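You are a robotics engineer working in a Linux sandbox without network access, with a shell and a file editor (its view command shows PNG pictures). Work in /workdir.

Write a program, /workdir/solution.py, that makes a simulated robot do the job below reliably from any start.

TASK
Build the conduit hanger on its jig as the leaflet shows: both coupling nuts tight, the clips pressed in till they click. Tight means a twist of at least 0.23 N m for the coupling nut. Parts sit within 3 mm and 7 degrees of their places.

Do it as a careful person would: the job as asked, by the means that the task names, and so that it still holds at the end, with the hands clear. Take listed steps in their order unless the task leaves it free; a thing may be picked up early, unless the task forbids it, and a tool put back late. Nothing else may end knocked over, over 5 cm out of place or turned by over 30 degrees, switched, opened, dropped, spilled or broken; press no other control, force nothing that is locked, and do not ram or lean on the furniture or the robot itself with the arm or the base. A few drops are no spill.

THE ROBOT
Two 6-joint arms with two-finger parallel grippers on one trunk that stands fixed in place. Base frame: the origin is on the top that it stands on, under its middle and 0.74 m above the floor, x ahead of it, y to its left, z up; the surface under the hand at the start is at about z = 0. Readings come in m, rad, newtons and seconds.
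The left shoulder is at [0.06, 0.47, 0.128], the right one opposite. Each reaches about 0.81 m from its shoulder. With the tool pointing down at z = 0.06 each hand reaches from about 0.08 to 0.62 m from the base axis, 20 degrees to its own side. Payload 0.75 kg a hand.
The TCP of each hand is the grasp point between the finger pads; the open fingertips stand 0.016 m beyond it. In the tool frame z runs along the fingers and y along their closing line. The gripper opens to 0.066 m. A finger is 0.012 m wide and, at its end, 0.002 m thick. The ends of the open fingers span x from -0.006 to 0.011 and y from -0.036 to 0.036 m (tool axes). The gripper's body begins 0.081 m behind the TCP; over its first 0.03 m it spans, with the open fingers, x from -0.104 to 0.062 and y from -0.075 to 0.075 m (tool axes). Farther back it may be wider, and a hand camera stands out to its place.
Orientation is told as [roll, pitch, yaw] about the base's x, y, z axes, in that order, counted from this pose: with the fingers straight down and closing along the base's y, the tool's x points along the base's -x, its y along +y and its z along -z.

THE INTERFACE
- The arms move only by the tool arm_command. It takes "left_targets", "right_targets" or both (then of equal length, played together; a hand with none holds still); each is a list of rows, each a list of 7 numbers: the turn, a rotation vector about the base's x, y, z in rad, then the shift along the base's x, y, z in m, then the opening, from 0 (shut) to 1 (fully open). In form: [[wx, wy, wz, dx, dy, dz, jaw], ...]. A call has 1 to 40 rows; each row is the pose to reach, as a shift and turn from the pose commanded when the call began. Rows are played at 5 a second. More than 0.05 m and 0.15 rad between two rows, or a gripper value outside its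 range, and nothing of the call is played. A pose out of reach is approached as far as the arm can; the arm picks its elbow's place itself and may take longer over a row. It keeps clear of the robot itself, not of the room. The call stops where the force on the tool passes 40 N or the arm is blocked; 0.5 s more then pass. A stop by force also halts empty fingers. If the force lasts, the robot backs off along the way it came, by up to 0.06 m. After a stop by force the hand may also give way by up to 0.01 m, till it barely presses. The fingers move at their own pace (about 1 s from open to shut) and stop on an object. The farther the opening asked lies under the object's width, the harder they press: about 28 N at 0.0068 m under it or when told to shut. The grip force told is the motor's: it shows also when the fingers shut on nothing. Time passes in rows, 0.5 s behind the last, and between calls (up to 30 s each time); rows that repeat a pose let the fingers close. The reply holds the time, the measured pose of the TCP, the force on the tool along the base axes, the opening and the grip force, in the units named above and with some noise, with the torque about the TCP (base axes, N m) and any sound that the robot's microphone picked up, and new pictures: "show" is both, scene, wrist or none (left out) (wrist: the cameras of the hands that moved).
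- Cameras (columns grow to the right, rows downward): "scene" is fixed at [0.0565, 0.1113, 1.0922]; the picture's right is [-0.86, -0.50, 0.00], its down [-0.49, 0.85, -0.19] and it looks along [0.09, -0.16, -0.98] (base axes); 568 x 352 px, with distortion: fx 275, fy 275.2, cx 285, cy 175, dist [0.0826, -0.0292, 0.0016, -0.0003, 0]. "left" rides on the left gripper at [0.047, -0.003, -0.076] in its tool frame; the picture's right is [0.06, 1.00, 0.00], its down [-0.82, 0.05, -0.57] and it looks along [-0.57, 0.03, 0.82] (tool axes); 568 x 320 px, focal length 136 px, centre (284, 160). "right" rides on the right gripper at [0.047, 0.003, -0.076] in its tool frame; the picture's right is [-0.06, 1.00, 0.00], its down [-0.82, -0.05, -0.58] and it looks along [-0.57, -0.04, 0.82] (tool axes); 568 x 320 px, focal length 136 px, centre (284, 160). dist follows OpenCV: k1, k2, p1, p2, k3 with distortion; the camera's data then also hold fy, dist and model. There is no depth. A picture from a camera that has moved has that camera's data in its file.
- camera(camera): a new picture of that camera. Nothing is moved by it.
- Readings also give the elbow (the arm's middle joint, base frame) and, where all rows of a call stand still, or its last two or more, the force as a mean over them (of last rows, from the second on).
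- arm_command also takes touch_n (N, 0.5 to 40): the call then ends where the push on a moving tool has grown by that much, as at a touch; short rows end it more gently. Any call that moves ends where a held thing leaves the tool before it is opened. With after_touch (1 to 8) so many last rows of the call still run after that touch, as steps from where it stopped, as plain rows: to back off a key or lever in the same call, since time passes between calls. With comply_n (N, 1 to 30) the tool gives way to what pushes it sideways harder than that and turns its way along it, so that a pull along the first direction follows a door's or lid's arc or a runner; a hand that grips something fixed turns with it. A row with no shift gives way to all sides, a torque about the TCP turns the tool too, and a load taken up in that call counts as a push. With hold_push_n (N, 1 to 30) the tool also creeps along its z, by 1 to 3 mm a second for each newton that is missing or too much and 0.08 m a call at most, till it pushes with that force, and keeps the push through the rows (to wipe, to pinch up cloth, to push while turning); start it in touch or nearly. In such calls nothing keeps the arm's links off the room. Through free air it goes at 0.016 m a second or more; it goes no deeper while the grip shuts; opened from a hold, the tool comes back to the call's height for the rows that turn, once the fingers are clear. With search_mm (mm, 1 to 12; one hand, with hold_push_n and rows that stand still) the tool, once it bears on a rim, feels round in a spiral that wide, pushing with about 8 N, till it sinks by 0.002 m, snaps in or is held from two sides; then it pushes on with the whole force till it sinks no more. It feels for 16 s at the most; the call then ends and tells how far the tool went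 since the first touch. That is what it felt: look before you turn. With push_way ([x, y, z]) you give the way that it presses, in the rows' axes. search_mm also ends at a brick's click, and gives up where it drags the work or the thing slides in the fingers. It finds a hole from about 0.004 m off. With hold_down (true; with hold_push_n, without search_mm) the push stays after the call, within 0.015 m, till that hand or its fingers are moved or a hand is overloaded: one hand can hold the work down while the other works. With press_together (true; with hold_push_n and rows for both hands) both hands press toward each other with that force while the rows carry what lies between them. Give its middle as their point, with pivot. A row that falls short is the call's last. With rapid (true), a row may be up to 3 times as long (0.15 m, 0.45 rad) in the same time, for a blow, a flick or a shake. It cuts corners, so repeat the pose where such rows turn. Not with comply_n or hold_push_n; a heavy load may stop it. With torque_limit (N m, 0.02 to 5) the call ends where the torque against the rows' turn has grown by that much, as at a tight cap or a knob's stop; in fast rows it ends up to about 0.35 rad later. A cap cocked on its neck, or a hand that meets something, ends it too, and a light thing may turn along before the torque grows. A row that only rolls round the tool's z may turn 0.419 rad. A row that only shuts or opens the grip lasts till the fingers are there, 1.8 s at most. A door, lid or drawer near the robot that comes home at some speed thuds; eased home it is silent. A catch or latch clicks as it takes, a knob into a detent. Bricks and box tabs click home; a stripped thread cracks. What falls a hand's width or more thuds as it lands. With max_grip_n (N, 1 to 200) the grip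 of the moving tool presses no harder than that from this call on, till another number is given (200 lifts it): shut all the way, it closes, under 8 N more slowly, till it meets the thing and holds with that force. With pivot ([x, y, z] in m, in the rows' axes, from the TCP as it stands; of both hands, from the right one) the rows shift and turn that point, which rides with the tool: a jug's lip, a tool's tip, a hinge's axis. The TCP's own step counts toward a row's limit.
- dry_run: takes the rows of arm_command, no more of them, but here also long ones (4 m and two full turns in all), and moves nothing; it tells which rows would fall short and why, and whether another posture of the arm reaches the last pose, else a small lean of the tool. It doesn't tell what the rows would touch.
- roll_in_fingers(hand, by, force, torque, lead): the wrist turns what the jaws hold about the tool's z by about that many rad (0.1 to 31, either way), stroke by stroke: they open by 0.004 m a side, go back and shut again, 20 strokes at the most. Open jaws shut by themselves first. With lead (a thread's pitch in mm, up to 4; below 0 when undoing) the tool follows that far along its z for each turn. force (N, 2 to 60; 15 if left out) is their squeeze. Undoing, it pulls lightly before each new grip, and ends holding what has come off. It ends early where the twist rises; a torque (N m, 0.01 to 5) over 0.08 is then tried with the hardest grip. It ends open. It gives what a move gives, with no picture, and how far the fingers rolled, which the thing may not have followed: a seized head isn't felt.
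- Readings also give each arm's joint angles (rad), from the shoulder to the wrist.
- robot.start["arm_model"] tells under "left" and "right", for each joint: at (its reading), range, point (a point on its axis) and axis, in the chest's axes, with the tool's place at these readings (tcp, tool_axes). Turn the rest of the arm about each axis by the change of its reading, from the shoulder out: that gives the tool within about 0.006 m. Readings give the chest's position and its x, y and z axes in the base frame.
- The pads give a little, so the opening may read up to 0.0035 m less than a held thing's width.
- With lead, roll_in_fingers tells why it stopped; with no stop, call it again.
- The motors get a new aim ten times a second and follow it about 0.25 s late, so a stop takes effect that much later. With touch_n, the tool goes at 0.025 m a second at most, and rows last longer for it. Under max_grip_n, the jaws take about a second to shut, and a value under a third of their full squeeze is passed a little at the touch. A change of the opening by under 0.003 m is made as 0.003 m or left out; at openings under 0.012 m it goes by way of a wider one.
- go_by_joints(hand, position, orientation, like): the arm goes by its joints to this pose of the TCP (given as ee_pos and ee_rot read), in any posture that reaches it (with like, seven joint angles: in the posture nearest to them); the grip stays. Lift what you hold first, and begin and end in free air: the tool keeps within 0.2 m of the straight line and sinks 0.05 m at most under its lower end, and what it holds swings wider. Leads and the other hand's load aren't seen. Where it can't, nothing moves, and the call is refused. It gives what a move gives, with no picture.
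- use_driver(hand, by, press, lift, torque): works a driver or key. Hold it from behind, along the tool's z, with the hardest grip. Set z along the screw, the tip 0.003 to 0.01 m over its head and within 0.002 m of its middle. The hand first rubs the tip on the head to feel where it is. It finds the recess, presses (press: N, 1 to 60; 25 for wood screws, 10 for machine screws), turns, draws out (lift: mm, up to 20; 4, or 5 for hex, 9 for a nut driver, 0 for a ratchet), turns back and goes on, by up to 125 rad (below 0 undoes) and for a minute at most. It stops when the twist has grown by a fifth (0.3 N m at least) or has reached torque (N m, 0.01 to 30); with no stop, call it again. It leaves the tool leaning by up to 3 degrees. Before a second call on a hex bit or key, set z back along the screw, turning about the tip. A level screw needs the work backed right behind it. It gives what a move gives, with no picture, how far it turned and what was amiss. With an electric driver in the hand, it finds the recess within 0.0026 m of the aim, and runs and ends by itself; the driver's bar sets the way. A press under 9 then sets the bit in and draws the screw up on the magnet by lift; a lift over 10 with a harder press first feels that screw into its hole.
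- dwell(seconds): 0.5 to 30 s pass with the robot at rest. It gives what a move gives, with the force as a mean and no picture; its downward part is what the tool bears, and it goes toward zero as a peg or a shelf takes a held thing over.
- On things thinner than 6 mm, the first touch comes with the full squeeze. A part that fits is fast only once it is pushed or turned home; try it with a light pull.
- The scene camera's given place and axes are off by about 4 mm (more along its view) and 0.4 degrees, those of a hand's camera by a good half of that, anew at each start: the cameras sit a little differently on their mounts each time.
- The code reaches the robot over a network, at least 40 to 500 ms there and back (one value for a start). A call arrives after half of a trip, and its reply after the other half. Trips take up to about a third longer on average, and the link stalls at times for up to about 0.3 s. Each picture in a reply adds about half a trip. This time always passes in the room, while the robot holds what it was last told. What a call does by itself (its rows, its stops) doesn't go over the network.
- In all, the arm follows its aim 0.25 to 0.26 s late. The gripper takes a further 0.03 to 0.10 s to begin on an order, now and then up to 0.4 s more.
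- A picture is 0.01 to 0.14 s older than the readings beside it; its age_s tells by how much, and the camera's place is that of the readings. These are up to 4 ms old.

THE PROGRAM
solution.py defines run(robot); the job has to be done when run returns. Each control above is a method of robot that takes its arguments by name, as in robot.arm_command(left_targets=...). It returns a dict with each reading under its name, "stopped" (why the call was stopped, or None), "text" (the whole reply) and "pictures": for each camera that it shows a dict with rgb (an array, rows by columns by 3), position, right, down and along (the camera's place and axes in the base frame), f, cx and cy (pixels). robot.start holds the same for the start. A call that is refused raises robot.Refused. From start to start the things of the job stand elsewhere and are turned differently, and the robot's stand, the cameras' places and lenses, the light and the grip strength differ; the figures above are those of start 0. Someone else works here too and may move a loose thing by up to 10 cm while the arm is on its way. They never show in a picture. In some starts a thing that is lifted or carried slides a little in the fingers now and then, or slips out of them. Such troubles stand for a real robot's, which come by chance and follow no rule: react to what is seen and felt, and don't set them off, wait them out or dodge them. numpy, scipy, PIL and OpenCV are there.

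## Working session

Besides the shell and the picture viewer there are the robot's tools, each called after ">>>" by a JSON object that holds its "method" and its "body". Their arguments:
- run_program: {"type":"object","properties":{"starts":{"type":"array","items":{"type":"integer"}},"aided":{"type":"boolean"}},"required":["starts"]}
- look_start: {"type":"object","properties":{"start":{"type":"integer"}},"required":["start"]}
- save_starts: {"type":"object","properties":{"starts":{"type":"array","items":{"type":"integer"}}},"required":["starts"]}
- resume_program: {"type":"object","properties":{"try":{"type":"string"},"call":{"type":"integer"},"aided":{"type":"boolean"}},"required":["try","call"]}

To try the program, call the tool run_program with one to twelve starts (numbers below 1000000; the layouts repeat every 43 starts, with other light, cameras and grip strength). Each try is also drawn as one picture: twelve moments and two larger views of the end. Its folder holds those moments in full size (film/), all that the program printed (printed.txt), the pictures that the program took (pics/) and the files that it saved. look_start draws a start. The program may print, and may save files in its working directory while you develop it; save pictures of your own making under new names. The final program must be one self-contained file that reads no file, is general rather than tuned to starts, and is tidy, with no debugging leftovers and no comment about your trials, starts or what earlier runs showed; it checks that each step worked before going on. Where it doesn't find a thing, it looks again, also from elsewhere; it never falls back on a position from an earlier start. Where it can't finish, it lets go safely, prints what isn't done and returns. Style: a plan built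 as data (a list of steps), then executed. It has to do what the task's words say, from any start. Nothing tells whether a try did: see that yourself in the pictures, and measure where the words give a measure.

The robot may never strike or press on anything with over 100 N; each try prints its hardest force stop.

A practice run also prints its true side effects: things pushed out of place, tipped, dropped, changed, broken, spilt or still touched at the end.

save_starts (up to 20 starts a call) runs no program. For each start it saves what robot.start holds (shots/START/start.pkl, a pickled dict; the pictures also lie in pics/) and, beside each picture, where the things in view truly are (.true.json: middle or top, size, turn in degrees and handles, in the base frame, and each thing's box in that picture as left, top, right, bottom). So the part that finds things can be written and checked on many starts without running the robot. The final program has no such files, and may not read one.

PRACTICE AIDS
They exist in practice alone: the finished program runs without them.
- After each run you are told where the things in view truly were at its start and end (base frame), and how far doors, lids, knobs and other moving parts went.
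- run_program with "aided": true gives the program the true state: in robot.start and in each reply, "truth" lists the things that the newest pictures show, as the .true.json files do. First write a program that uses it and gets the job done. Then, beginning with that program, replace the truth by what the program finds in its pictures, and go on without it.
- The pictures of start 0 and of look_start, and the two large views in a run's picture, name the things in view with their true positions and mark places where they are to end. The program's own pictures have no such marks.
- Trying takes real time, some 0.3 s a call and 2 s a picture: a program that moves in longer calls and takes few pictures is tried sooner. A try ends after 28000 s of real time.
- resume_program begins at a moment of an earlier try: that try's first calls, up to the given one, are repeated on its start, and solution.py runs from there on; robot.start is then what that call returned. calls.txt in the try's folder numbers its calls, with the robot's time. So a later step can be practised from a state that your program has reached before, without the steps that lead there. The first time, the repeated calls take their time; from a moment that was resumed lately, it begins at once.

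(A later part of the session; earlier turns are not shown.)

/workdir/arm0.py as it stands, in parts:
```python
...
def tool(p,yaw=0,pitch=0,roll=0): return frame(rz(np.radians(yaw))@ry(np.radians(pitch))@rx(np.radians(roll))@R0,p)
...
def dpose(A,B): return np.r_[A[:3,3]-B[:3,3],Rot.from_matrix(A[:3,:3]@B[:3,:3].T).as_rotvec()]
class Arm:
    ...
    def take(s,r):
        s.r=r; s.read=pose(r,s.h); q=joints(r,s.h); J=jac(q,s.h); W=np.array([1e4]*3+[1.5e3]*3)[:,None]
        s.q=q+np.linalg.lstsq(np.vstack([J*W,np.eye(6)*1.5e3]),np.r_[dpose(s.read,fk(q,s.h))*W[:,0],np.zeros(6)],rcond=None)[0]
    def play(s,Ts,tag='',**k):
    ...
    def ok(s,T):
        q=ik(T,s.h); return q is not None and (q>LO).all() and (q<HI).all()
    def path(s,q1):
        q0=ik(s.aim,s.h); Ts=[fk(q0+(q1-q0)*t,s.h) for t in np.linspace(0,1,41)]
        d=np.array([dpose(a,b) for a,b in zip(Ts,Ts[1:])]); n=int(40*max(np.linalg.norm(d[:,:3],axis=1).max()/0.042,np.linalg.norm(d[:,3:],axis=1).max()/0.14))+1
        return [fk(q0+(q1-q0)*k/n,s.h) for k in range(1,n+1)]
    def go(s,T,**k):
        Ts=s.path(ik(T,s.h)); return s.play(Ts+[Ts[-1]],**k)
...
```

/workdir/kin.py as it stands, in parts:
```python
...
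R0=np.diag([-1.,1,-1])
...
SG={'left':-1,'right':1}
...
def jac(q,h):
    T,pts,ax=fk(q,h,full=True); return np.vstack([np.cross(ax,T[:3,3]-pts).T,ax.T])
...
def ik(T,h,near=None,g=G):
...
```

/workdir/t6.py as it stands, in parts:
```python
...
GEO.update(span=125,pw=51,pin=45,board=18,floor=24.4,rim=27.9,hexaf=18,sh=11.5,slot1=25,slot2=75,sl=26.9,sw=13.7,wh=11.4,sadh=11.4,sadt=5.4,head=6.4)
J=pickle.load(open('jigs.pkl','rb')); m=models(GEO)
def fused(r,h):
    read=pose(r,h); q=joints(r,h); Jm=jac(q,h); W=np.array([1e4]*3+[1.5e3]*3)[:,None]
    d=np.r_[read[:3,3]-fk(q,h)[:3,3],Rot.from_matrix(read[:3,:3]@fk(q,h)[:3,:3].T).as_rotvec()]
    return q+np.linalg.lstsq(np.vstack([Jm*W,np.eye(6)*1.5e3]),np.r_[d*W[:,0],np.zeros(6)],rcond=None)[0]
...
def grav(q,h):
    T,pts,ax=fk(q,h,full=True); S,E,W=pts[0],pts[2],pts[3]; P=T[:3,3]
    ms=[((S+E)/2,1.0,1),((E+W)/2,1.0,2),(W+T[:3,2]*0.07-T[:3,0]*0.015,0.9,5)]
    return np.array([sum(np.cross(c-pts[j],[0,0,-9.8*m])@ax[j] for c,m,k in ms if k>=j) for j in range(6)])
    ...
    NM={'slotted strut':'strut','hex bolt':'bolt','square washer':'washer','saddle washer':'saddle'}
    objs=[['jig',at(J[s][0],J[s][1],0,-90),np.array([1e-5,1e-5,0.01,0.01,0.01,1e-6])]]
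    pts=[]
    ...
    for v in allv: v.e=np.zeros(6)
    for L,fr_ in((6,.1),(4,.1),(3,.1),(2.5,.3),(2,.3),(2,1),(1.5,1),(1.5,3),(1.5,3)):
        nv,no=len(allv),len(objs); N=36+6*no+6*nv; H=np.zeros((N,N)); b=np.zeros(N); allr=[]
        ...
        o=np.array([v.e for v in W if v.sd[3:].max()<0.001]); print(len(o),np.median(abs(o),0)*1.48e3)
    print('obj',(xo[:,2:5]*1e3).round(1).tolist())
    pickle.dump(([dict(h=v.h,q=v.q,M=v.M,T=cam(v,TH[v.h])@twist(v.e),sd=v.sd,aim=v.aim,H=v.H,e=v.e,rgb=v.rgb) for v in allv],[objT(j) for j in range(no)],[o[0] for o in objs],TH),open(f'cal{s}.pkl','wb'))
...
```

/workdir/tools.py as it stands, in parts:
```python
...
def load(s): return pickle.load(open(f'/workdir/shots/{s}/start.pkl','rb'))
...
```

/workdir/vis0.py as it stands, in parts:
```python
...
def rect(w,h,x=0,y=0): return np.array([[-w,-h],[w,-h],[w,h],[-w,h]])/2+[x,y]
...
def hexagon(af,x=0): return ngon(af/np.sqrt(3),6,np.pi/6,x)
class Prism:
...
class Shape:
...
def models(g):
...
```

View /workdir/v/a.png

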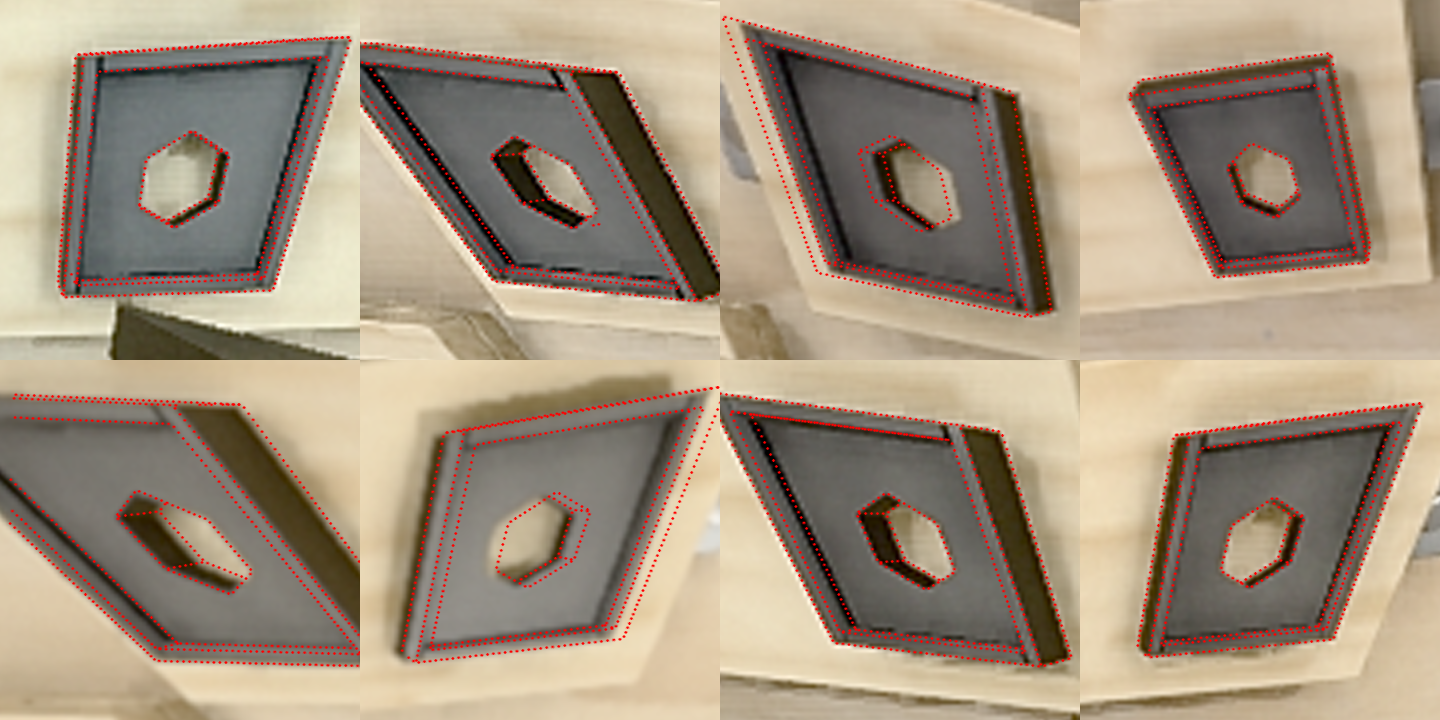

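```bash
cd /workdir && python - <<'E'
s=open('t6.py').read()
s=s.replace("m=models(GEO)","m=models(GEO); m['jig']=Shape(Prism(rect(51,51),18,27.9,[rect(45,45)]),Prism(rect(45,45),18,24.4,[hexagon(18)]))")
s=s.replace("objs=[['jig',at(J[s][0],J[s][1],0,-90),np.array([1e-5,1e-5,0.01,0.01,0.01,1e-6])]]","objs=[['jig',at(J[s][0],J[s][1]+y,0,-90),np.array([1e-5,1e-5,0.01,0.01,0.01,0.002])] for y in(-.125,.125)]")
s=s.replace("((6,.1),(4,.1),","((6,.1),(6,.1),(6,.1),(4,.1),(4,.1),(4,.1),")
s=s.replace("print('obj',(xo[:,2:5]*1e3).round(1).tolist())","print('obj',(xo[:,2:6]*1e3).round(1).tolist())")
open('t6.py','w').write(s)
E
(OMP_NUM_THREADS=1 python t6.py 0 3 > o1.txt 2>&1 &  OMP_NUM_THREADS=1 python t6.py 8 10 > o2.txt 2>&1; wait); cat o1.txt o2.txt
```

```text
0 left [ 11.   9. -12. -20.   6. -31.] 17.31795424871811
0 right [-11. -13.   7. -25.  23.  -6.] 5.029753362860745
6 0.1 1.422 | 6 0.1 0.62 | 6 0.1 0.446 | 4 0.1 0.37 | 4 0.1 0.336 | 4 0.1 0.327 | 3 0.1 0.299 | 2.5 0.3 0.295 | 2 0.3 0.221 | 2 1 0.202 | 1.5 1 0.171 | 1.5 3 0.164 | 1.5 3 0.158 | 
left [  4.5   0.2  -7.5 -16.    6.2 -30.6   4.5   0.5  -0.7   1.2   0.1  -0.8   0.    1.3  -1.5   8.1   6.   -0. ]
26 [1.7 0.8 0.7 0.3 0.4 0.2]
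right [-10.7  28.1 -24.7 -27.   55.7  -6.7  -1.4  -0.7  -0.6  -0.   -0.8  -0.5   0.   -5.8  -8.1  -6.3   4.5   0. ]
11 [1.8 0.9 2.6 0.6 0.6 0.3]
obj [[0.7, -2.0, 0.6, -0.1], [0.4, -2.1, 0.9, -0.1], [-2.9, -0.9, -1.2, 0.0], [0.1, -0.2, 0.2, 0.0], [-6.2, 0.6, -0.6, -0.0], [-8.6, 0.2, -0.6, -0.0], [1.0, -0.5, 1.2, -0.0], [-2.3, 0.2, -0.5, 0.0], [-7.8, 0.1, -0.6, -0.0]]
3 left [-12.  -1.  -0.  18.  -7. -23.] 31.80607442883907
3 right [-18.   1.  10.  39. -24. -63.] 39.74211321482889
6 0.1 2.097 | 6 0.1 0.785 | 6 0.1 0.456 | 4 0.1 0.406 | 4 0.1 0.373 | 4 0.1 0.369 | 3 0.1 0.346 | 2.5 0.3 0.338 | 2 0.3 0.277 | 2 1 0.259 | 1.5 1 0.222 | 1.5 3 0.212 | 1.5 3 0.199 | 
left [-16.7  -6.5   3.6  25.1 -10.4 -23.8  -0.6   5.2   3.3  -0.2   1.2  -1.3   0.    3.8   0.1   6.5  -3.1  -0.1]
27 [1.7 2.3 2.4 0.5 0.3 0.4]
right [ -7.7 -23.9  23.6  39.3 -25.6 -47.3  -4.    0.7  -0.7   0.8   1.    0.4   0.    6.7  -1.4   3.5 -10.7   0. ]
17 [2.  1.3 1.1 0.3 0.2 0.3]
obj [[-3.1, 0.9, 5.3, -1.0], [-3.2, 1.7, 6.2, -0.6], [2.6, -0.4, -0.0, 0.0], [1.1, -0.2, 1.0, -0.0], [2.1, 0.2, 0.2, -0.0], [0.5, 0.6, 0.3, -0.0], [-0.7, 0.7, -0.0, -0.0], [3.6, 0.5, 0.0, -0.0], [-7.3, 1.6, 0.7, 0.0]]
8 left [ -5.  10. -22.  23.  22.   7.] 8.997219993949326
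8 right [-17.  -1.  19.  34. -13. -10.] 11.364916717362231
6 0.1 1.762 | 6 0.1 0.809 | 6 0.1 0.599 | 4 0.1 0.528 | 4 0.1 0.486 | 4 0.1 0.466 | 3 0.1 0.437 | 2.5 0.3 0.454 | 2 0.3 0.409 | 2 1 0.394 | 1.5 1 0.351 | 1.5 3 0.339 | 1.5 3 0.326 | 
left [-14.4   4.6  -5.3  33.2   6.3  -0.5  -1.2   3.    1.8   0.8   0.4   0.8   0.    2.3  -0.5  -2.5  -2.9   0. ]
19 [1.8 1.7 2.1 0.4 0.5 0.6]
right [ -9.8 -10.4  14.8  33.  -11.    4.2  -1.4  -2.4  -1.2  -1.1  -0.8   5.1   0.    1.3  -0.7  -0.6 -12.5  -0. ]
17 [1.5 1.9 2.  0.4 0.4 0.9]
obj [[-1.3, 1.0, 10.2, -0.9], [-4.4, 1.2, 7.9, 3.2], [-3.3, 0.2, 0.2, 0.0], [-0.2, 0.8, 0.8, -0.0], [2.4, 0.5, 1.0, -0.0], [-7.7, -0.6, -0.4, -0.0], [-0.4, -0.0, 0.5, -0.0], [5.9, -0.2, 0.6, -0.0], [3.5, 1.1, 0.5, 0.0]]
10 left [ 46.   2. -31. -78.  74.  24.] 20.946563723474966
10 right [ 27.   5.   4. -69.   0.  16.] 26.291103012370943
6 0.1 1.91 | 6 0.1 0.965 | 6 0.1 0.683 | 4 0.1 0.551 | 4 0.1 0.523 | 4 0.1 0.518 | 3 0.1 0.484 | 2.5 0.3 0.466 | 2 0.3 0.401 | 2 1 0.378 | 1.5 1 0.309 | 1.5 3 0.29 | 1.5 3 0.269 | 
left [ 52.8   6.8 -14.5 -91.7  60.9  26.8   5.2  -1.9  -1.7   2.    2.6   3.2   0.   -4.9  -2.5 -15.8   8.7   0.1]
25 [2.3 2.8 2.5 0.9 0.6 0.5]
right [ 28.2  14.   -1.1 -77.2  -1.2  10.2   0.7  -2.2  -0.7  -1.7  -0.9  -0.9   0.    1.2 -11.9  -6.7  -3.7  -0.1]
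18 [1.3 1.3 1.3 0.3 0.3 0.3]
obj [[4.6, 7.0, -4.7, 0.3], [4.1, 5.9, 5.0, -0.8], [10.6, 1.1, -1.0, 0.0], [0.7, 1.5, 0.9, -0.0], [7.6, -1.2, 0.5, 0.0], [-1.7, -1.2, -1.2, -0.0], [-0.6, 0.1, 0.3, 0.0], [10.8, -0.5, -0.3, -0.0], [13.6, -2.2, -0.6, 0.0]]
```

```bash
cd /workdir && cat > t8.py <<'E'
from vis0 import *
import pickle
np.set_printoptions(linewidth=200,suppress=True,precision=1)
exec(open('t6.py').read().split("def fused")[1].split("for s in map")[0].join(["def fused",""]))
for s in (0,3,8,10):
    log,st=pickle.load(open(f'runs/008_start{s}/log.pkl','rb'))
    for h in SG:
        E=[(t,a,r) for hh,t,a,r in log if hh==h]; rows=[]; bad=False
        for (t0,a0,r0),(t,a,r) in zip(E,E[1:]):
            if t=='bad': break
            q=fused(r,h); rows.append((q,q-fused(r0,h),ik(a,h)-q,grav(q,h)))
        q,dq,d,g=map(np.array,zip(*rows)); o=[]
        for j in range(6):
            k=abs(dq[:,j])>0.05
            if k.sum()<6: continue
            A=np.c_[np.ones(k.sum()),np.sign(dq[k,j]),g[k,j],np.sign(dq[k,j])*abs(g[k,j])]
            if j in(0,3,5): A=A[:,:2]
            x=np.linalg.lstsq(A,d[k,j],rcond=None)[0]; o.append('%s±%.1f'%(x*1e3,np.std(A@x-d[k,j])*1e3))
        print(s,h[0],len(rows),*o)
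log,st=pickle.load(open(f'runs/008_start0/log.pkl','rb')); h='left'
E=[(t,a,r) for hh,t,a,r in log if hh==h]
for (t0,a0,r0),(t,a,r) in list(zip(E,E[1:]))[:40]:
    q=fused(r,h); print(t,((q-fused(r0,h))*1e3).round(0),(ik(a,h)-q)*1e3,grav(q,h)[1:5])
E
python t8.py
```

```text
0 l 49 [-3.6  1.7]±5.5 [ 7.5  0.2 -2.5  2.9]±10.3 [111.   31.3 -26.7  -5.2]±15.2 [5.7 7. ]±13.6 [-22.1  -7.9  74.6  93.9]±16.1 [-6.3  3.2]±11.1
0 r 56 [-0.4  1.2]±6.1 [31.8  8.5 -5.1  1.2]±7.6 [21.7 28.3 -6.1 -6.3]±11.5 [4.7 6. ]±12.3 [-12.2  -1.5  40.8  38.4]±13.9 [-0.  3.]±10.6
3 l 49 [-4.2  0.7]±4.7 [16.7 21.5 -3.  -0.9]±8.6 [114.1 -14.7 -28.5   5.9]±12.4 [5.9 5.5]±12.4 [-20.8  -5.5  74.1  83.9]±16.0 [-6.5  4.2]±10.7
3 r 14 [-0.5 -0.8]±6.4 [28.   5.8 -4.7  1.6]±7.2 [ -8.3 -53.3   2.9  15.4]±8.5 [ 2.7 -6. ]±9.0 [-14.4   8.2  -5.9 -29.5]±10.2 [-0.4 -0. ]±7.5
8 l 49 [-5.  -0.7]±7.2 [17.   3.2 -4.3  2.6]±9.0 [ 55.   -4.4 -13.1   4.2]±12.2 [0.2 9.1]±19.5 [-19.8  -1.3  51.   53. ]±15.5 [-4.7  2.2]±18.1
8 r 10 [-0.5  2. ]±7.3 [ 75.  -36.6 -10.5   7.3]±6.7 [-51.8  75.2  11.3 -16.7]±6.3 [-3.   2.6 17.1  2.5]±9.6 [2.5 5.4]±7.8
10 l 49 [-2.  1.]±8.4 [ 9.   2.8 -2.5  1.9]±12.9 [174.2 -69.5 -40.6  19.6]±17.0 [-2.4 11.2]±20.2 [-28.5  -1.9 105.1 111.6]±18.8 [0.8 6. ]±20.3
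10 r 2
cal [   2.  589. -585.   -5.  673.   82.] [ -4.9  19.2 -13.9   8.8   1.3  -1.5] [ 7.3  3.6  0.  -0.3]
cal [-504.  206. -480.   13. -413. -461.] [ -3.3  14.2 -22.8   6.8   4.4  -4.3] [ 9.1  4.2 -0.1  0.1]
cal [-29.  14. -26.  -9.  19. 852.] [ -7.9   4.2  -3.3  16.1 -11.6  -5.4] [9.2 4.2 0.1 0.1]
cal [ 285. -115.  235.   18.  -66. 2056.] [  4.5 -53.6  44.4  -1.7 -56.6   5.9] [ 8.2  3.9  0.1 -0.1]
cal [-309.   16.  -73.   -2.   25. -243.] [ -2.5 -17.3  33.4   0.6 -50.6   0.9] [ 8.4  4.   0.1 -0.1]
cal [ 814. -130.  406. -586.  130.   11.] [  3.9 -38.9  27.4  -3.8 -32.5  12.7] [ 7.1  3.5  0.4 -0.3]
cal [-725.  -84.  -32.  571. -256. -498.] [ -9.  -38.1  16.5  15.8 -46.8 -10.9] [ 7.   3.9  0.1 -0.1]
cal [ 984. -217.  436. -767. -198.  103.] [ -6.2 -27.9  24.   -8.9 -43.3  13.5] [ 5.3  3.6  0.4 -0.1]
cal [ -690.   -71.   -29.  1087.  -187. -2763.] [ -1.2  -6.7 -15.6   3.2  -2.4  -6.6] [ 5.1  4.  -0.2  0.2]
cal [-394.  117. -176.   27.   69. -158.] [  1.9  20.9 -20.    1.    7.4   2.2] [ 6.   4.1 -0.3  0.2]
cal [  -39.   528.  -685.    74.   941. -1395.] [  6.3   1.6  -2.3 -15.2 -13.5 -11. ] [ 8.8  3.6 -0.3 -0.4]
cal [ 421. -140.  120. -387. -548.  868.] [ 10.  -24.   -2.9 -19.1  -3.6  10.9] [ 8.5  4.  -0.1 -0. ]
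cal [-305.   50. -130.  -19.   45.  678.] [ -2.9  17.6 -24.6  -0.4  11.2   1.9] [ 8.9  4.2 -0.1  0.1]
cal [ 422. -608.  911.   60. -622.  773.] [ -3.6  -9.2   5.2  16.  -16.  -17.7] [ 4.9  4.1 -0.   0.3]
cal [-626.  -76.  213. -597. -409.  932.] [-10.4 -12.9   6.5  26.9 -23.1 -25.6] [4.2 4.  0.1 0.4]
cal [ 817.  273. -510.  517.  843.  -34.] [ -5.2   6.3   1.6  20.1 -17.7 -19.5] [6.2 4.  0.1 0.1]
cal [-592.   91. -124.   17.   57. 1344.] [ -2.9  -7.5  20.    3.  -47.    0.3] [ 6.6  3.9  0.1 -0.1]
cal [ 172.   71.   54. -764. -387. -615.] [ -4.4   1.2  15.6   1.7 -37.8  -7.1] [7.3 4.1 0.4 0.1]
cal [-143.   21. -139.  524.   76. -747.] [-10.4   6.1  -6.3  19.9 -13.5 -16.8] [7.6 4.2 0.2 0.3]
cal [ 552. -228.  288.  234.  256. 1524.] [ -3.7 -34.4  32.    9.2 -43.8  -4.9] [ 5.6  3.8  0.1 -0.1]
cal [ -508.    21.    90.   675.    78. -1084.] [-12.4   8.4  29.8  32.6 -21.6 -38.4] [ 5.6  3.7 -0.2 -0.1]
 [  -13.   127.  -346.  -662.   -18. -2117.] [ -0.1  20.2 -18.1  -4.1  -0.9  -2.8] [ 6.9  4.1 -0.1  0.1]
 [   1.   47.   90.   -0. -152.   -1.] [-0.7 21.9 -4.8 -3.6 -0.9 -1.5] [ 7.1  3.9 -0.1  0.1]
fine [-5. 22. -1. -0.  1. -5.] [ -0.2  18.9 -19.8  -6.3   7.7  -1.5] [ 7.2  3.9 -0.1  0.1]
fine [-0.  1. -2.  0.  1. -0.] [  5.7  17.6 -17.8  -7.4   6.4   5.6] [ 7.2  3.9 -0.1  0.1]
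fine [ 1.  0. -1.  0. -0.  0.] [  4.5  16.9 -16.7  -7.3   6.9   5. ] [ 7.2  3.9 -0.1  0.1]
fine [ 0.  0. -1.  0. -0.  0.] [  4.7  18.3 -18.4  -7.8   9.5   5. ] [ 7.2  3.9 -0.1  0.1]
fine [ -0. -10.  -1.  -1.   7.  -5.] [  3.4 -14.8 -11.5  -6.6   6.8   1.5] [ 7.1  3.9 -0.1  0.1]
fine [-0. -0. -0.  0.  2. -0.] [  2.5  17.8 -11.7  -6.7   5.3   8.4] [ 7.1  3.9 -0.1  0.1]
fine [ 0. -0.  1. -0. -1.  0.] [  2.8  17.6 -12.2  -7.1   4.    9. ] [ 7.1  3.9 -0.1  0.1]
fine [ 0.  0.  0.  0. -0.  0.] [  1.9  17.2 -11.7  -6.6   2.7   8.2] [ 7.1  3.9 -0.1  0.1]
fine [-16.   2.  -2.   0.   2. -15.] [  1.2  21.7 -23.5  -6.9  10.9   4.9] [ 7.2  3.9 -0.1  0.1]
fine [-0.  2. -3. -0.  1. -0.] [  6.8  19.7 -20.7  -7.6   9.7  12. ] [ 7.2  3.9 -0.1  0.1]
fine [ 0.  0. -1.  0.  1.  0.] [  6.4  19.7 -19.9  -7.8   9.1  11.8] [ 7.2  3.9 -0.1  0.1]
fine [ 0.  0. -1.  0.  0.  0.] [  6.2  18.8 -18.3  -7.7   8.7  11.4] [ 7.2  3.9 -0.1  0.1]
fine [  7.  14. -12.   0.   1.   8.] [  6.6  20.9 -21.   -7.6   6.6  11.4] [ 7.3  3.9 -0.1  0.1]
fine [ 2.  0. -1. -0.  1.  1.] [  4.5  20.5 -19.8  -6.8   5.5   9.2] [ 7.3  3.9 -0.1  0.1]
fine [ 0.  0. -1. -0. -0.  0.] [  4.4  20.6 -19.1  -6.6   4.2   9.4] [ 7.3  3.9 -0.1  0.1]
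fine [ 0.  1. -1.  0.  0.  0.] [  3.8  20.4 -18.8  -5.9   6.2   8.4] [ 7.3  3.9 -0.1  0.1]
fine [-0.  6. -4.  0. -0. -1.] [  4.2  21.9 -22.8  -6.1   6.9   9.1] [ 7.3  3.9 -0.1  0.1]
```

```bash
cd /workdir && cat > exp.py <<'E'
def run(robot):
    log=[]; A={h:Arm(robot,h,log) for h in SG}; rng=np.random.default_rng(1)
    for h in('left','right'):
        a=A[h]; sg=-SG[h]
        def sync(T):
            r=robot.go_by_joints(hand=h,position=list(T[:3,3]),orientation=list(Rot.from_matrix(T[:3,:3]@R0).as_euler('xyz'))); a.aim=T.copy(); a.take(r); log.append((h,'sync',a.aim,r)); return r
        r=sync(tool([0.25,sg*0.3,0.2]))
        if h=='left': print(r['text'][:900])
        for it in range(14):
            while True:
                T=tool([rng.uniform(.15,.36),sg*rng.uniform(0.0,0.5),0.14],rng.uniform(-90,90),rng.choice([0,0,0,-40,40]))
                if a.ok(T) and np.hypot(T[0,3]-.06,T[1,3]-sg*.47)>0.22 and np.hypot(*T[:2,3])>0.25: break
            if it%4==3: sync(T)
            else: a.go(T,tag='big')
            for k in range(2):
                q=ik(a.aim,h)+rng.choice([-1,1],6)*np.array([15,50,40,20,25,15])*1e-3; a.play(a.path(q),tag='small')
            a.play([a.aim],tag='wait')
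        a.go(tool([0.25,sg*0.3,0.12]))
        for j in(1,.8,.62,.45,.3,.15,0):
            a.jaw=j; a.play([a.aim],tag='jaw',show='wrist')
        a.jaw=1
        a.go(tool([0.25,sg*0.45,0.22]))
    pickle.dump((log,robot.start),open('log.pkl','wb'))
E
cat kin.py arm0.py exp.py > solution.py
```

```text
(no output)
```

>>> {"method": "run_program", "body": {"starts": [0,3], "aided": true}}

```text
start 0: the program ran to its end; ended at 201 s after 132 calls; force stops 0; side effects: none; picture: runs/009_start0/film.png
truly, at the start (base frame, m): slotted strut middle [0.131, 0.088, 0.011], turned -98.0 degrees; hex bolt middle [0.309, 0.42, 0.024], turned 68.0 degrees; square washer middle [0.391, 0.319, 0.017], turned -112.0 degrees; saddle washer middle [0.262, 0.332, 0.008], turned 40.0 degrees; hex bolt middle [0.211, 0.431, 0.024], turned 157.0 degrees; square washer middle [0.364, 0.252, 0.017], turned -112.0 degrees; saddle washer middle [0.396, 0.126, 0.008], turned -161.0 degrees; coupling nut middle [0.269, -0.42, 0.009], turned -135.0 degrees; coupling nut middle [0.407, 0.057, 0.009], turned -84.0 degrees; small conduit clip middle [0.186, -0.386, 0.011], turned -65.0 degrees; large conduit clip middle [0.424, -0.301, 0.014], turned 132.0 degrees; large conduit clip middle [0.484, -0.204, 0.016], turned 31.0 degrees; small conduit clip middle [0.283, -0.204, 0.011], turned -102.0 degrees; washer holder middle [0.378, 0.286, 0.007], turned -112.0 degrees; clip holder middle [0.35, -0.25, 0.008], turned -90.0 degrees; conduit hanger leaflet middle [0.606, 0.087, 0.133], turned -93.0 degrees
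truly, at the end (base frame, m): slotted strut middle [0.131, 0.088, 0.011], turned -98.0 degrees; hex bolt middle [0.309, 0.42, 0.024], turned 68.0 degrees; square washer middle [0.391, 0.319, 0.017], turned -112.0 degrees; saddle washer middle [0.262, 0.332, 0.008], turned 40.0 degrees; hex bolt middle [0.211, 0.431, 0.024], turned 157.0 degrees; square washer middle [0.364, 0.252, 0.017], turned -112.0 degrees; saddle washer middle [0.396, 0.126, 0.008], turned -161.0 degrees; coupling nut middle [0.269, -0.42, 0.009], turned -135.0 degrees; coupling nut middle [0.407, 0.057, 0.009], turned -84.0 degrees; small conduit clip middle [0.186, -0.386, 0.011], turned -65.0 degrees; large conduit clip middle [0.424, -0.301, 0.014], turned 132.0 degrees; large conduit clip middle [0.484, -0.204, 0.016], turned 31.0 degrees; small conduit clip middle [0.283, -0.204, 0.011], turned -102.0 degrees; washer holder middle [0.378, 0.286, 0.007], turned -112.0 degrees; clip holder middle [0.35, -0.25, 0.008], turned -90.0 degrees; spanner middle [0.459, -0.273, 0.005], turned -94.0 degrees
time_s: 1.7
left_ee_pos: [0.2514, 0.2992, 0.1951]
left_ee_rot: [0.017, 0.019, 0.0]
left_wrist_force: [2.3, -2.9, 1.1]
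left_wrist_torque: [0.1, 0.05, -0.01]
left_finger_gap: 0.0661
left_gripper_force: 0.1
left_joint angles: [0.728, -0.314, 0.0, 2.009, 0.0, 1.473, 0.726]
left_elbow: [0.0329, 0.4939, 0.432]
right_ee_pos: [0.3254, -0.1397, 0.243]
right_ee_rot: [-0.009, 0.005, 0.002]
right_wrist_force: [0.3, 0.0, 0.2]
right_wrist_torque: [0.0, -0.03, -0.03]
right_finger_gap: 0.0661
right_gripper_force: 0.2
right_joint angles: [0.894, 0.237, 0.0, 1.211, -0.002, 1.705, 0.892]
right_elbow: [0.14, -0.3699, 0.4058]
chest position: [-0.0, -0.0001, 0.1281]
chest axes: [[1.0, 0.0, 0.0], [0.0, 1.0, 0.0], [0.0, 0.0, 1.0]]
big None ["right hand out of reach, approached as far as the arm can: row 3 (row 3: the arm would meet the robot's body; short by 0.007 m and 0.0 rad)"]
small None ["right hand out of reach, approached as far as the arm can: row 1 (row 1: the arm would meet the robot's body; short by 0.021 m and 0.122 rad)"]
small None ["right hand out of reach, approached as far as the arm can: row 1 (row 1: the arm would meet the robot's body; short by 0.005 m and 0.052 rad)"]

start 3: the program ran to its end; ended at 172 s after 132 calls; force stops 0; side effects: none; picture: runs/009_start3/film.png
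truly, at the start (base frame, m): slotted strut middle [0.189, 0.007, 0.011], turned -84.0 degrees; hex bolt middle [0.18, 0.226, 0.024], turned 17.0 degrees; square washer middle [0.321, 0.289, 0.017], turned -90.0 degrees; saddle washer middle [0.406, 0.293, 0.008], turned 155.0 degrees; hex bolt middle [0.442, 0.13, 0.024], turned -135.0 degrees; square washer middle [0.321, 0.217, 0.017], turned -90.0 degrees; saddle washer middle [0.5, 0.315, 0.008], turned -135.0 degrees; coupling nut middle [0.412, -0.133, 0.009], turned -142.0 degrees; coupling nut middle [0.338, -0.474, 0.009], turned -165.0 degrees; small conduit clip middle [0.151, -0.247, 0.011], turned 135.0 degrees; large conduit clip middle [0.438, -0.229, 0.011], turned -84.0 degrees; large conduit clip middle [0.214, -0.448, 0.011], turned -30.0 degrees; small conduit clip middle [0.229, -0.301, 0.011], turned -151.0 degrees; clip holder middle [0.35, -0.35, 0.008], turned -90.0 degrees; washer holder middle [0.321, 0.253, 0.007], turned -90.0 degrees; spanner middle [0.477, -0.375, 0.005], turned -73.0 degrees
truly, at the end (base frame, m): slotted strut middle [0.189, 0.007, 0.011], turned -84.0 degrees; hex bolt middle [0.18, 0.226, 0.024], turned 17.0 degrees; square washer middle [0.321, 0.289, 0.017], turned -90.0 degrees; saddle washer middle [0.406, 0.293, 0.008], turned 155.0 degrees; hex bolt middle [0.442, 0.13, 0.024], turned -135.0 degrees; square washer middle [0.321, 0.217, 0.017], turned -90.0 degrees; saddle washer middle [0.5, 0.315, 0.008], turned -135.0 degrees; coupling nut middle [0.412, -0.133, 0.009], turned -142.0 degrees; coupling nut middle [0.338, -0.474, 0.009], turned -165.0 degrees; small conduit clip middle [0.151, -0.247, 0.011], turned 135.0 degrees; large conduit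 clip middle [0.438, -0.229, 0.011], turned -84.0 degrees; large conduit clip middle [0.214, -0.448, 0.011], turned -30.0 degrees; small conduit clip middle [0.229, -0.301, 0.011], turned -151.0 degrees; clip holder middle [0.35, -0.35, 0.008], turned -90.0 degrees; washer holder middle [0.321, 0.253, 0.007], turned -90.0 degrees; spanner middle [0.477, -0.375, 0.005], turned -73.0 degrees
time_s: 1.8
left_ee_pos: [0.251, 0.2989, 0.1955]
left_ee_rot: [0.014, 0.016, -0.002]
left_wrist_force: [3.4, -2.7, 1.8]
left_wrist_torque: [0.11, 0.09, 0.04]
left_finger_gap: 0.0661
left_gripper_force: 0.1
left_joint angles: [0.73, -0.318, 0.0, 2.011, 0.0, 1.47, 0.728]
left_elbow: [0.032, 0.4949, 0.4319]
right_ee_pos: [0.3738, -0.1895, 0.2189]
right_ee_rot: [-0.01, 0.005, 0.002]
right_wrist_force: [-0.2, -0.5, -1.2]
right_wrist_torque: [0.08, -0.04, 0.02]
right_finger_gap: 0.0661
right_gripper_force: 0.0
right_joint angles: [0.731, 0.218, 0.0, 1.318, -0.003, 1.618, 0.73]
right_elbow: [0.152, -0.3879, 0.4082]
chest position: [-0.0, 0.0001, 0.1279]
chest axes: [[1.0, 0.0, 0.0], [0.0, 1.0, 0.0], [0.0, 0.0, 1.0]]
big None ["right hand out of reach, approached as far as the arm can: row 3 (row 3: the arm would meet the robot's body; short by 0.01 m and 0.0 rad)"]
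small None ["right hand out of reach, approached as far as the arm can: row 1 (row 1: the arm would meet the robot's body; short by 0.015 m and 0.087 rad)"]
small None ["right hand out of reach, approached as far as the arm can: row 1 (row 1: the arm would meet the robot's body; short by 0.004 m and 0.035 rad)"]
```

```bash
cd /workdir && cat > t8.py <<'E'
from vis0 import *
import pickle
np.set_printoptions(linewidth=200,suppress=True,precision=1)
exec(open('t6.py').read().split("def fused")[1].split("for s in map")[0].join(["def fused",""]))
log,st=pickle.load(open(f'runs/009_start0/log.pkl','rb')); h='left'
E=[(t,a,r) for hh,t,a,r in log if hh==h]
for (t0,a0,r0),(t,a,r) in list(zip(E,E[1:]))[:32]:
    q=fused(r,h); tau=jac(q,h).T@np.r_[r[h+'_wrist_force'],r[h+'_wrist_torque']]
    print(t[:4],((q-fused(r0,h))*1e3).round(0),(ik(a,h)-q)*1e3,grav(q,h)[1:5],tau.round(2))
for s in (0,3):
    log,st=pickle.load(open(f'runs/009_start{s}/log.pkl','rb'))
    for h in SG:
        E=[(t,a,r) for hh,t,a,r in log if hh==h]; rows=[]; bad=False
        for (t0,a0,r0),(t,a,r) in zip(E,E[1:]):
            if t=='bad': bad=True; print('bad',r0[h+'_ee_pos'],r[h+'_ee_pos'],r[h+'_ee_rot'],r[h+'_joint angles'])
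            if t=='sync': bad=False
            if t=='small' and not bad: q=fused(r,h); rows.append((q,q-fused(r0,h),ik(a,h)-q,grav(q,h)))
        q,dq,d,g=map(np.array,zip(*rows)); o=[]
        for j in range(6):
            k=abs(dq[:,j])>0.003
            A=np.c_[np.ones(k.sum()),np.sign(dq[k,j]),g[k,j],np.sign(dq[k,j])*abs(g[k,j])]
            if j in(0,2,3,4,5): A=A[:,:2]
            x=np.linalg.lstsq(A,d[k,j],rcond=None)[0]; o.append('%s±%.1f'%(x*1e3,np.std(A@x-d[k,j])*1e3))
        print(s,h[0],len(rows),*o)
E
python t8.py
```

```text
big [ 136.  126.  236. -762. -291. -548.] [ 2.2 -2.3  5.1 -7.3 -8.   0.3] [ 3.7  3.6  0.3 -0.1] [-0.  -0.6 -1.  -0.4 -0.   0. ]
smal [ -8. -23.  40.  13. -26. -10.] [ -5.1 -29.3   5.3  -0.4  -6.7  -4.3] [ 3.5  3.6  0.2 -0.1] [ 0.6  0.1 -1.4 -0.3 -0.8  0. ]
smal [  8.  16.  42.  22.  13. -12.] [ 1.9  4.5  2.9 -2.5  5.1 -7.5] [ 3.5  3.5  0.2 -0.1] [-0.1 -0.6 -0.5 -0.3  0.  -0. ]
wait [ 3.  3.  2.  0.  0. -3.] [-0.9  1.1  1.1 -2.8  4.8 -4.6] [ 3.5  3.4  0.2 -0.1] [-0.1 -0.4 -0.6 -0.3 -0.2 -0. ]
big [ -129.   776. -1147.   336.   804.   677.] [ -4.5  -2.6 -15.3  -0.2   5.1  -0.2] [ 8.8  3.8  0.2 -0.2] [-0.3  0.5  1.5  0.2  0.7  0. ]
smal [-16.  -7. -45.  21. -11.   9.] [ -3.3 -45.7  -9.8  -1.3  -9.    5.8] [ 8.9  3.9  0.1 -0.2] [ 0.   1.   0.6  0.2 -0.   0.1]
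smal [-15. -48.  21. -16. -26.  -4.] [ -2.9 -48.    9.2  -5.4  -7.9  -5.5] [ 8.7  3.9  0.2 -0.2] [ 0.4 -0.1 -1.7 -0.1 -1.3  0. ]
wait [-1. -2.  2. -0. -2. -2.] [ -2.3 -45.9   6.8  -5.2  -6.1  -3.5] [ 8.7  3.9  0.2 -0.2] [ 0.5 -0.  -1.7 -0.1 -1.3  0. ]
big [ 783. -660.  890.  388. -677.  -49.] [  3.3 -26.7  -0.6  -2.   -4.   -1.1] [ 4.4  4.  -0.1  0.1] [-0.1 -0.2 -1.7 -0.1 -0.8 -0. ]
smal [ -8.  22.  35. -17.  17. -14.] [-3.9  1.4  4.  -4.6  3.9 -2.3] [ 4.4  3.8 -0.1  0. ] [ 0.  -0.5 -0.7  0.1 -0.3  0. ]
smal [-16.  49. -19.  13. -17. -13.] [ -2.5   2.4 -17.4   2.1  -4.2  -4.2] [ 4.7  3.8 -0.1  0. ] [0.2 0.5 1.5 0.1 0.8 0. ]
wait [-0.  2. -2.  0. -0. -0.] [ -2.2   0.2 -15.1   2.   -4.1  -4. ] [ 4.7  3.8 -0.1  0. ] [-0.1  0.1  1.  -0.1  0.7 -0. ]
sync [-900. -499.  488.  769. -190. -911.] [ -6.9 -19.8   4.6   7.6  -4.5  -4.7] [ 1.4  3.9 -0.4 -0. ] [-0.4 -0.1 -1.3  0.2 -0.6 -0. ]
smal [  7. -53. -20.  18.  16.  12.] [  0.6 -16.7 -15.3   9.3   4.6  -2.1] [ 1.1  4.  -0.5  0. ] [ 0.   0.3  0.5 -0.2 -0.1 -0.1]
smal [-11. -50. -40. -14.  26.  10.] [ -3.5 -16.8 -15.1   3.    3.6   2.7] [ 0.9  4.2 -0.5  0. ] [-0.2  0.5  0.6 -0.2 -0.3  0. ]
wait [-1. -1. -2. -0.  1.  0.] [ -2.9 -15.7 -12.6   3.3   2.4   2.5] [ 0.9  4.2 -0.5  0. ] [-0.1  0.5  0.6 -0.2 -0.2  0. ]
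big [  205.   752.  -550. -1541.     9.   173.] [  2.8   2.3 -17.5  -7.2   3.2   3.5] [ 5.8  3.7  0.3 -0.1] [-0.7  0.2  1.5  0.3  0.8 -0. ]
smal [15. 49. 23. 10. 21. 19.] [ 2.9  3.7 -0.5  2.6  6.9 -0.4] [ 5.9  3.5  0.2 -0.1] [-0.3 -0.6 -0.7 -0.4 -0.2 -0.1]
smal [-11. -13.  37.  25. -15.   7.] [ -0.7 -33.    2.4  -2.5  -2.9   7.6] [ 5.8  3.5  0.2 -0.1] [ 1.2 -0.1 -2.  -0.3 -1.2 -0. ]
wait [-0. -4.  5.  0. -4.  6.] [ -0.4 -29.1  -2.3  -2.6   1.1   1.8] [ 5.7  3.5  0.2 -0.1] [ 0.5  0.  -1.4 -0.3 -0.7 -0. ]
big [-280.  231. -599.  731.  280. -539.] [-4.2 -7.8 -8.6  3.4  1.  -4.8] [ 7.7  4.  -0.1 -0.1] [0.5 0.9 2.2 0.2 1.2 0. ]
smal [-16. -15. -34. -13.  21.   8.] [ -2.9 -43.  -14.2  -3.9   5.2   2.5] [ 7.7  4.  -0.1 -0. ] [-0.1  0.8  0.6  0.1 -0.  -0. ]
smal [ 10.  11.  21. -24. -15.  15.] [ 2.3 -3.8  5.   0.5 -4.9  2.2] [ 7.7  4.  -0.1 -0. ] [-0.2 -0.6 -0.8 -0.1 -0.2 -0. ]
wait [ 1.  1.  3. -1. -2.  2.] [ 1.5 -5.   1.7  1.9 -2.9  0.6] [ 7.7  4.  -0.1 -0. ] [-0.5 -0.5 -0.1 -0.2  0.3 -0. ]
big [   78.  -421.   761.    49. -1009.  1880.] [  4.4 -29.7   0.6 -13.3  -6.7  21.4] [ 5.   4.1 -0.   0.5] [-0.1  0.3 -1.3 -0.1 -0.6 -0. ]
smal [16. 18. 40. 11. 18. 30.] [ 3.7  2.6  0.4 -4.2  0.3  6.8] [4.9 3.9 0.  0.5] [-0.1 -0.9 -1.1 -0.  -0.5 -0. ]
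smal [ -9. -14. -24. -26.  22.  25.] [ -2.6 -33.5 -15.3   2.    2.9  -3. ] [4.9 4.  0.  0.5] [0.  1.  0.9 0.  0.2 0. ]
wait [-0. -2. -4. -1.  3. -0.] [ -2.1 -31.9 -11.7   2.7  -0.6  -2.7] [4.9 4.  0.  0.5] [0.2 1.1 1.  0.1 0.2 0. ]
sync [ -242.   614. -1070.     8.  1072. -1715.] [ -3.1  -2.9 -19.4   1.8  10.2  -6. ] [ 8.9  4.1 -0.1 -0. ] [-0.2  1.   2.1 -0.1  1.2  0. ]
smal [-14.  49.  23.  18. -15.   8.] [-4.4 -2.3 -2.4  3.6 -0.1  1.2] [ 9.1  4.  -0.1 -0.1] [ 0.4 -0.7 -0.6  0.1 -0.1 -0. ]
smal [-16.  49. -23. -17.  18.  13.] [ -3.7  -1.2 -19.8   0.1   6.9   3. ] [ 9.3  4.  -0.1 -0.1] [-0.1  1.   2.3 -0.   1.4 -0. ]
wait [-1.  2. -2. -1. -0.  0.] [ -2.9  -3.3 -17.6   1.2   7.    2.9] [ 9.3  4.  -0.1 -0.1] [ 0.2  0.9  1.9  0.1  1.1 -0. ]
0 l 28 [-0.2  2.8]±1.4 [-3.8  9.6 -2.4  1.5]±1.6 [-6.  9.]±2.8 [-0.4  2.1]±3.5 [0.2 5.1]±2.6 [-0.9  3.6]±2.7
bad [0.3237, -0.3133, 0.1373] [0.2356, -0.2823, 0.1349] [-0.025, -0.7, -0.351] [1.337, -0.258, 0.0, 2.337, -0.726, 1.281, 1.99]
bad [0.2356, -0.2823, 0.1349] [0.235, -0.2823, 0.1347] [-0.026, -0.7, -0.349] [1.339, -0.258, 0.0, 2.337, -0.726, 1.283, 1.991]
bad [0.235, -0.2823, 0.1347] [0.2349, -0.2825, 0.1347] [-0.026, -0.7, -0.349] [1.339, -0.258, 0.0, 2.339, -0.726, 1.283, 1.991]
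0 r 22 [0.1 3.5]±1.8 [-3.3  9.1 -2.4  1.5]±1.3 [-6.2  8.5]±2.0 [0.7 3.5]±5.3 [-0.7  5.2]±3.0 [0.9 3.5]±3.5
3 l 28 [0.  2.7]±1.9 [-7.5  8.4 -1.7  1.4]±3.3 [-6.8  9.4]±4.0 [-0.3  3. ]±3.6 [1.2 5.9]±3.5 [-0.4  3.8]±3.1
bad [0.3236, -0.3148, 0.1377] [0.2375, -0.2823, 0.1368] [-0.028, -0.7, -0.351] [1.33, -0.258, 0.0, 2.33, -0.726, 1.286, 1.979]
bad [0.2375, -0.2823, 0.1368] [0.2348, -0.2869, 0.1332] [-0.054, -0.709, -0.326] [1.339, -0.258, 0.0, 2.347, -0.73, 1.292, 1.981]
bad [0.2348, -0.2869, 0.1332] [0.2343, -0.2874, 0.1326] [-0.059, -0.71, -0.319] [1.34, -0.258, 0.0, 2.351, -0.731, 1.292, 1.981]
3 r 22 [-1.   2.9]±2.1 [-1.8  9.3 -2.4  1.3]±2.0 [-6.1  7.9]±3.1 [0.2 3.8]±4.2 [-1.2  6.4]±3.8 [0.2 2.9]±4.0
```

```bash
cd /workdir && cat > exp.py <<'E'
def run(robot):
    log=[]; A={h:Arm(robot,h,log) for h in SG}; rng=np.random.default_rng(int(robot.start['left_ee_pos'][0]*1e4)); out=[]
    def sync(h,T):
        r=robot.go_by_joints(hand=h,position=list(T[:3,3]),orientation=list(Rot.from_matrix(T[:3,:3]@R0).as_euler('xyz'))); A[h].aim=T.copy()
    for h in SG: sync(h,tool([0.3,-SG[h]*0.5,0.25]))
    for h in('left','right'):
        a=A[h]; sg=-SG[h]; sync(h,tool([0.33,sg*0.25,0.2]))
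        for it in range(350):
            while True:
                T=tool([rng.uniform(-.05,.4),sg*rng.uniform(-0.15,0.6),rng.choice([0.02,0.06,0.12,0.2])],rng.uniform(-180,180),rng.choice([0,0,0,-45,45,-25,25]))
                if a.ok(T): break
            Ts=a.path(ik(T,h)); Ts=Ts[::-1][::3][::-1]
            try: r=robot.dry_run(**{h+'_targets':[list(np.roll(dpose(t,a.aim),3))+[1] for t in Ts]}); tx=r['text']
            except robot.Refused as e: tx='REF '+str(e)
            if it<4 and h=='left': print(len(Ts),tx, r.keys())
            out.append((h,Ts,tx))
        sync(h,tool([0.3,-SG[h]*0.5,0.25]))
    pickle.dump(out,open('log.pkl','wb'))
E
cat kin.py arm0.py exp.py > solution.py
```

```text
(no output)
```

>>> {"method": "run_program", "body": {"starts": [0,5], "aided": true}}

```text
start 0: the program ran to its end; ended at 250 s after 706 calls; force stops 0; side effects: none; picture: runs/010_start0/film.png
truly, at the start (base frame, m): slotted strut middle [0.131, 0.088, 0.011], turned -98.0 degrees; hex bolt middle [0.309, 0.42, 0.024], turned 68.0 degrees; square washer middle [0.391, 0.319, 0.017], turned -112.0 degrees; saddle washer middle [0.262, 0.332, 0.008], turned 40.0 degrees; hex bolt middle [0.211, 0.431, 0.024], turned 157.0 degrees; square washer middle [0.364, 0.252, 0.017], turned -112.0 degrees; saddle washer middle [0.396, 0.126, 0.008], turned -161.0 degrees; coupling nut middle [0.269, -0.42, 0.009], turned -135.0 degrees; coupling nut middle [0.407, 0.057, 0.009], turned -84.0 degrees; small conduit clip middle [0.186, -0.386, 0.011], turned -65.0 degrees; large conduit clip middle [0.424, -0.301, 0.014], turned 132.0 degrees; large conduit clip middle [0.484, -0.204, 0.016], turned 31.0 degrees; small conduit clip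 middle [0.283, -0.204, 0.011], turned -102.0 degrees; washer holder middle [0.378, 0.286, 0.007], turned -112.0 degrees; clip holder middle [0.35, -0.25, 0.008], turned -90.0 degrees; conduit hanger leaflet middle [0.606, 0.087, 0.133], turned -93.0 degrees
truly, at the end (base frame, m): slotted strut middle [0.131, 0.088, 0.011], turned -98.0 degrees; hex bolt middle [0.309, 0.42, 0.024], turned 68.0 degrees; square washer middle [0.391, 0.319, 0.017], turned -112.0 degrees; saddle washer middle [0.262, 0.332, 0.008], turned 40.0 degrees; hex bolt middle [0.211, 0.431, 0.024], turned 157.0 degrees; square washer middle [0.364, 0.252, 0.017], turned -112.0 degrees; saddle washer middle [0.396, 0.126, 0.008], turned -161.0 degrees; coupling nut middle [0.269, -0.42, 0.009], turned -135.0 degrees; coupling nut middle [0.407, 0.057, 0.009], turned -84.0 degrees; small conduit clip middle [0.186, -0.386, 0.011], turned -65.0 degrees; large conduit clip middle [0.424, -0.301, 0.014], turned 132.0 degrees; large conduit clip middle [0.484, -0.204, 0.016], turned 31.0 degrees; small conduit clip middle [0.283, -0.204, 0.011], turned -102.0 degrees; washer holder middle [0.378, 0.286, 0.007], turned -112.0 degrees; clip holder middle [0.35, -0.25, 0.008], turned -90.0 degrees; spanner middle [0.459, -0.273, 0.005], turned -94.0 degrees
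8 every row is in reach dict_keys(['stopped', 'text', 'every row is in reach', 'truth', 'pictures'])
8 left hand would fall short: row 8 (row 8: joint 6 at its end (1 is at the shoulder); short by 0.007 m and 1.292 rad; another posture of the arm reaches the last pose) dict_keys(['stopped', 'text', 'left hand would fall short', 'truth', 'pictures'])
7 every row is in reach dict_keys(['stopped', 'text', 'every row is in reach', 'truth', 'pictures'])
5 left hand would fall short: row 5 (row 5: the arm would meet the robot's body; short by 0.008 m and 0.087 rad; no clear posture reaches the last pose from here; it does with the tool turned by [-0.262, 0.017, 0.0] rad about the base axes) dict_keys(['stopped', 'text', 'left hand would fall short', 'truth', 'pictures'])

start 5: the program ran to its end; ended at 187 s after 706 calls; force stops 0; side effects: none; picture: runs/010_start5/film.png
truly, at the start (base frame, m): slotted strut middle [0.27, -0.065, 0.011], turned -93.0 degrees; hex bolt middle [0.354, 0.111, 0.024], turned -65.0 degrees; square washer middle [0.266, 0.236, 0.017], turned -86.0 degrees; saddle washer middle [0.351, 0.228, 0.008], turned 85.0 degrees; hex bolt middle [0.105, 0.084, 0.024], turned 108.0 degrees; square washer middle [0.271, 0.164, 0.017], turned -86.0 degrees; saddle washer middle [0.361, -0.066, 0.008], turned 8.0 degrees; coupling nut middle [0.038, -0.079, 0.009], turned -147.0 degrees; coupling nut middle [0.019, -0.141, 0.009], turned -176.0 degrees; small conduit clip middle [0.224, -0.4, 0.011], turned -40.0 degrees; large conduit clip middle [0.355, -0.2, 0.011], turned -2.0 degrees; large conduit clip middle [0.017, -0.31, 0.011], turned 139.0 degrees; small conduit clip middle [0.286, -0.526, 0.011], turned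 -101.0 degrees; conduit hanger leaflet middle [0.541, -0.06, 0.133], turned -85.0 degrees; washer holder middle [0.269, 0.2, 0.007], turned -86.0 degrees; clip holder middle [0.265, -0.362, 0.008], turned -84.0 degrees
truly, at the end (base frame, m): slotted strut middle [0.27, -0.065, 0.011], turned -93.0 degrees; hex bolt middle [0.354, 0.111, 0.024], turned -65.0 degrees; square washer middle [0.266, 0.236, 0.017], turned -86.0 degrees; saddle washer middle [0.351, 0.228, 0.008], turned 85.0 degrees; hex bolt middle [0.105, 0.084, 0.024], turned 108.0 degrees; square washer middle [0.271, 0.164, 0.017], turned -86.0 degrees; saddle washer middle [0.361, -0.066, 0.008], turned 8.0 degrees; coupling nut middle [0.038, -0.079, 0.009], turned -147.0 degrees; coupling nut middle [0.019, -0.141, 0.009], turned -176.0 degrees; small conduit clip middle [0.224, -0.4, 0.011], turned -40.0 degrees; large conduit clip middle [0.355, -0.2, 0.011], turned -2.0 degrees; large conduit clip middle [0.017, -0.31, 0.011], turned 139.0 degrees; small conduit clip middle [0.286, -0.526, 0.011], turned -101.0 degrees; clip holder middle [0.265, -0.362, 0.008], turned -84.0 degrees; spanner middle [0.365, -0.358, 0.005], turned -80.0 degrees; washer holder middle [0.269, 0.2, 0.007], turned -86.0 degrees
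5 every row is in reach dict_keys(['stopped', 'text', 'every row is in reach', 'truth', 'pictures'])
10 left hand would fall short: row 9, 10 (row 9: the arm would meet the robot's body; short by 0.025 m and 3.892 rad; no clear posture reaches the last pose from here; it does with the tool turned by [-0.14, 0.122, 0.192] rad about the base axes) dict_keys(['stopped', 'text', 'left hand would fall short', 'truth', 'pictures'])
3 every row is in reach dict_keys(['stopped', 'text', 'every row is in reach', 'truth', 'pictures'])
3 every row is in reach dict_keys(['stopped', 'text', 'every row is in reach', 'truth', 'pictures'])
```

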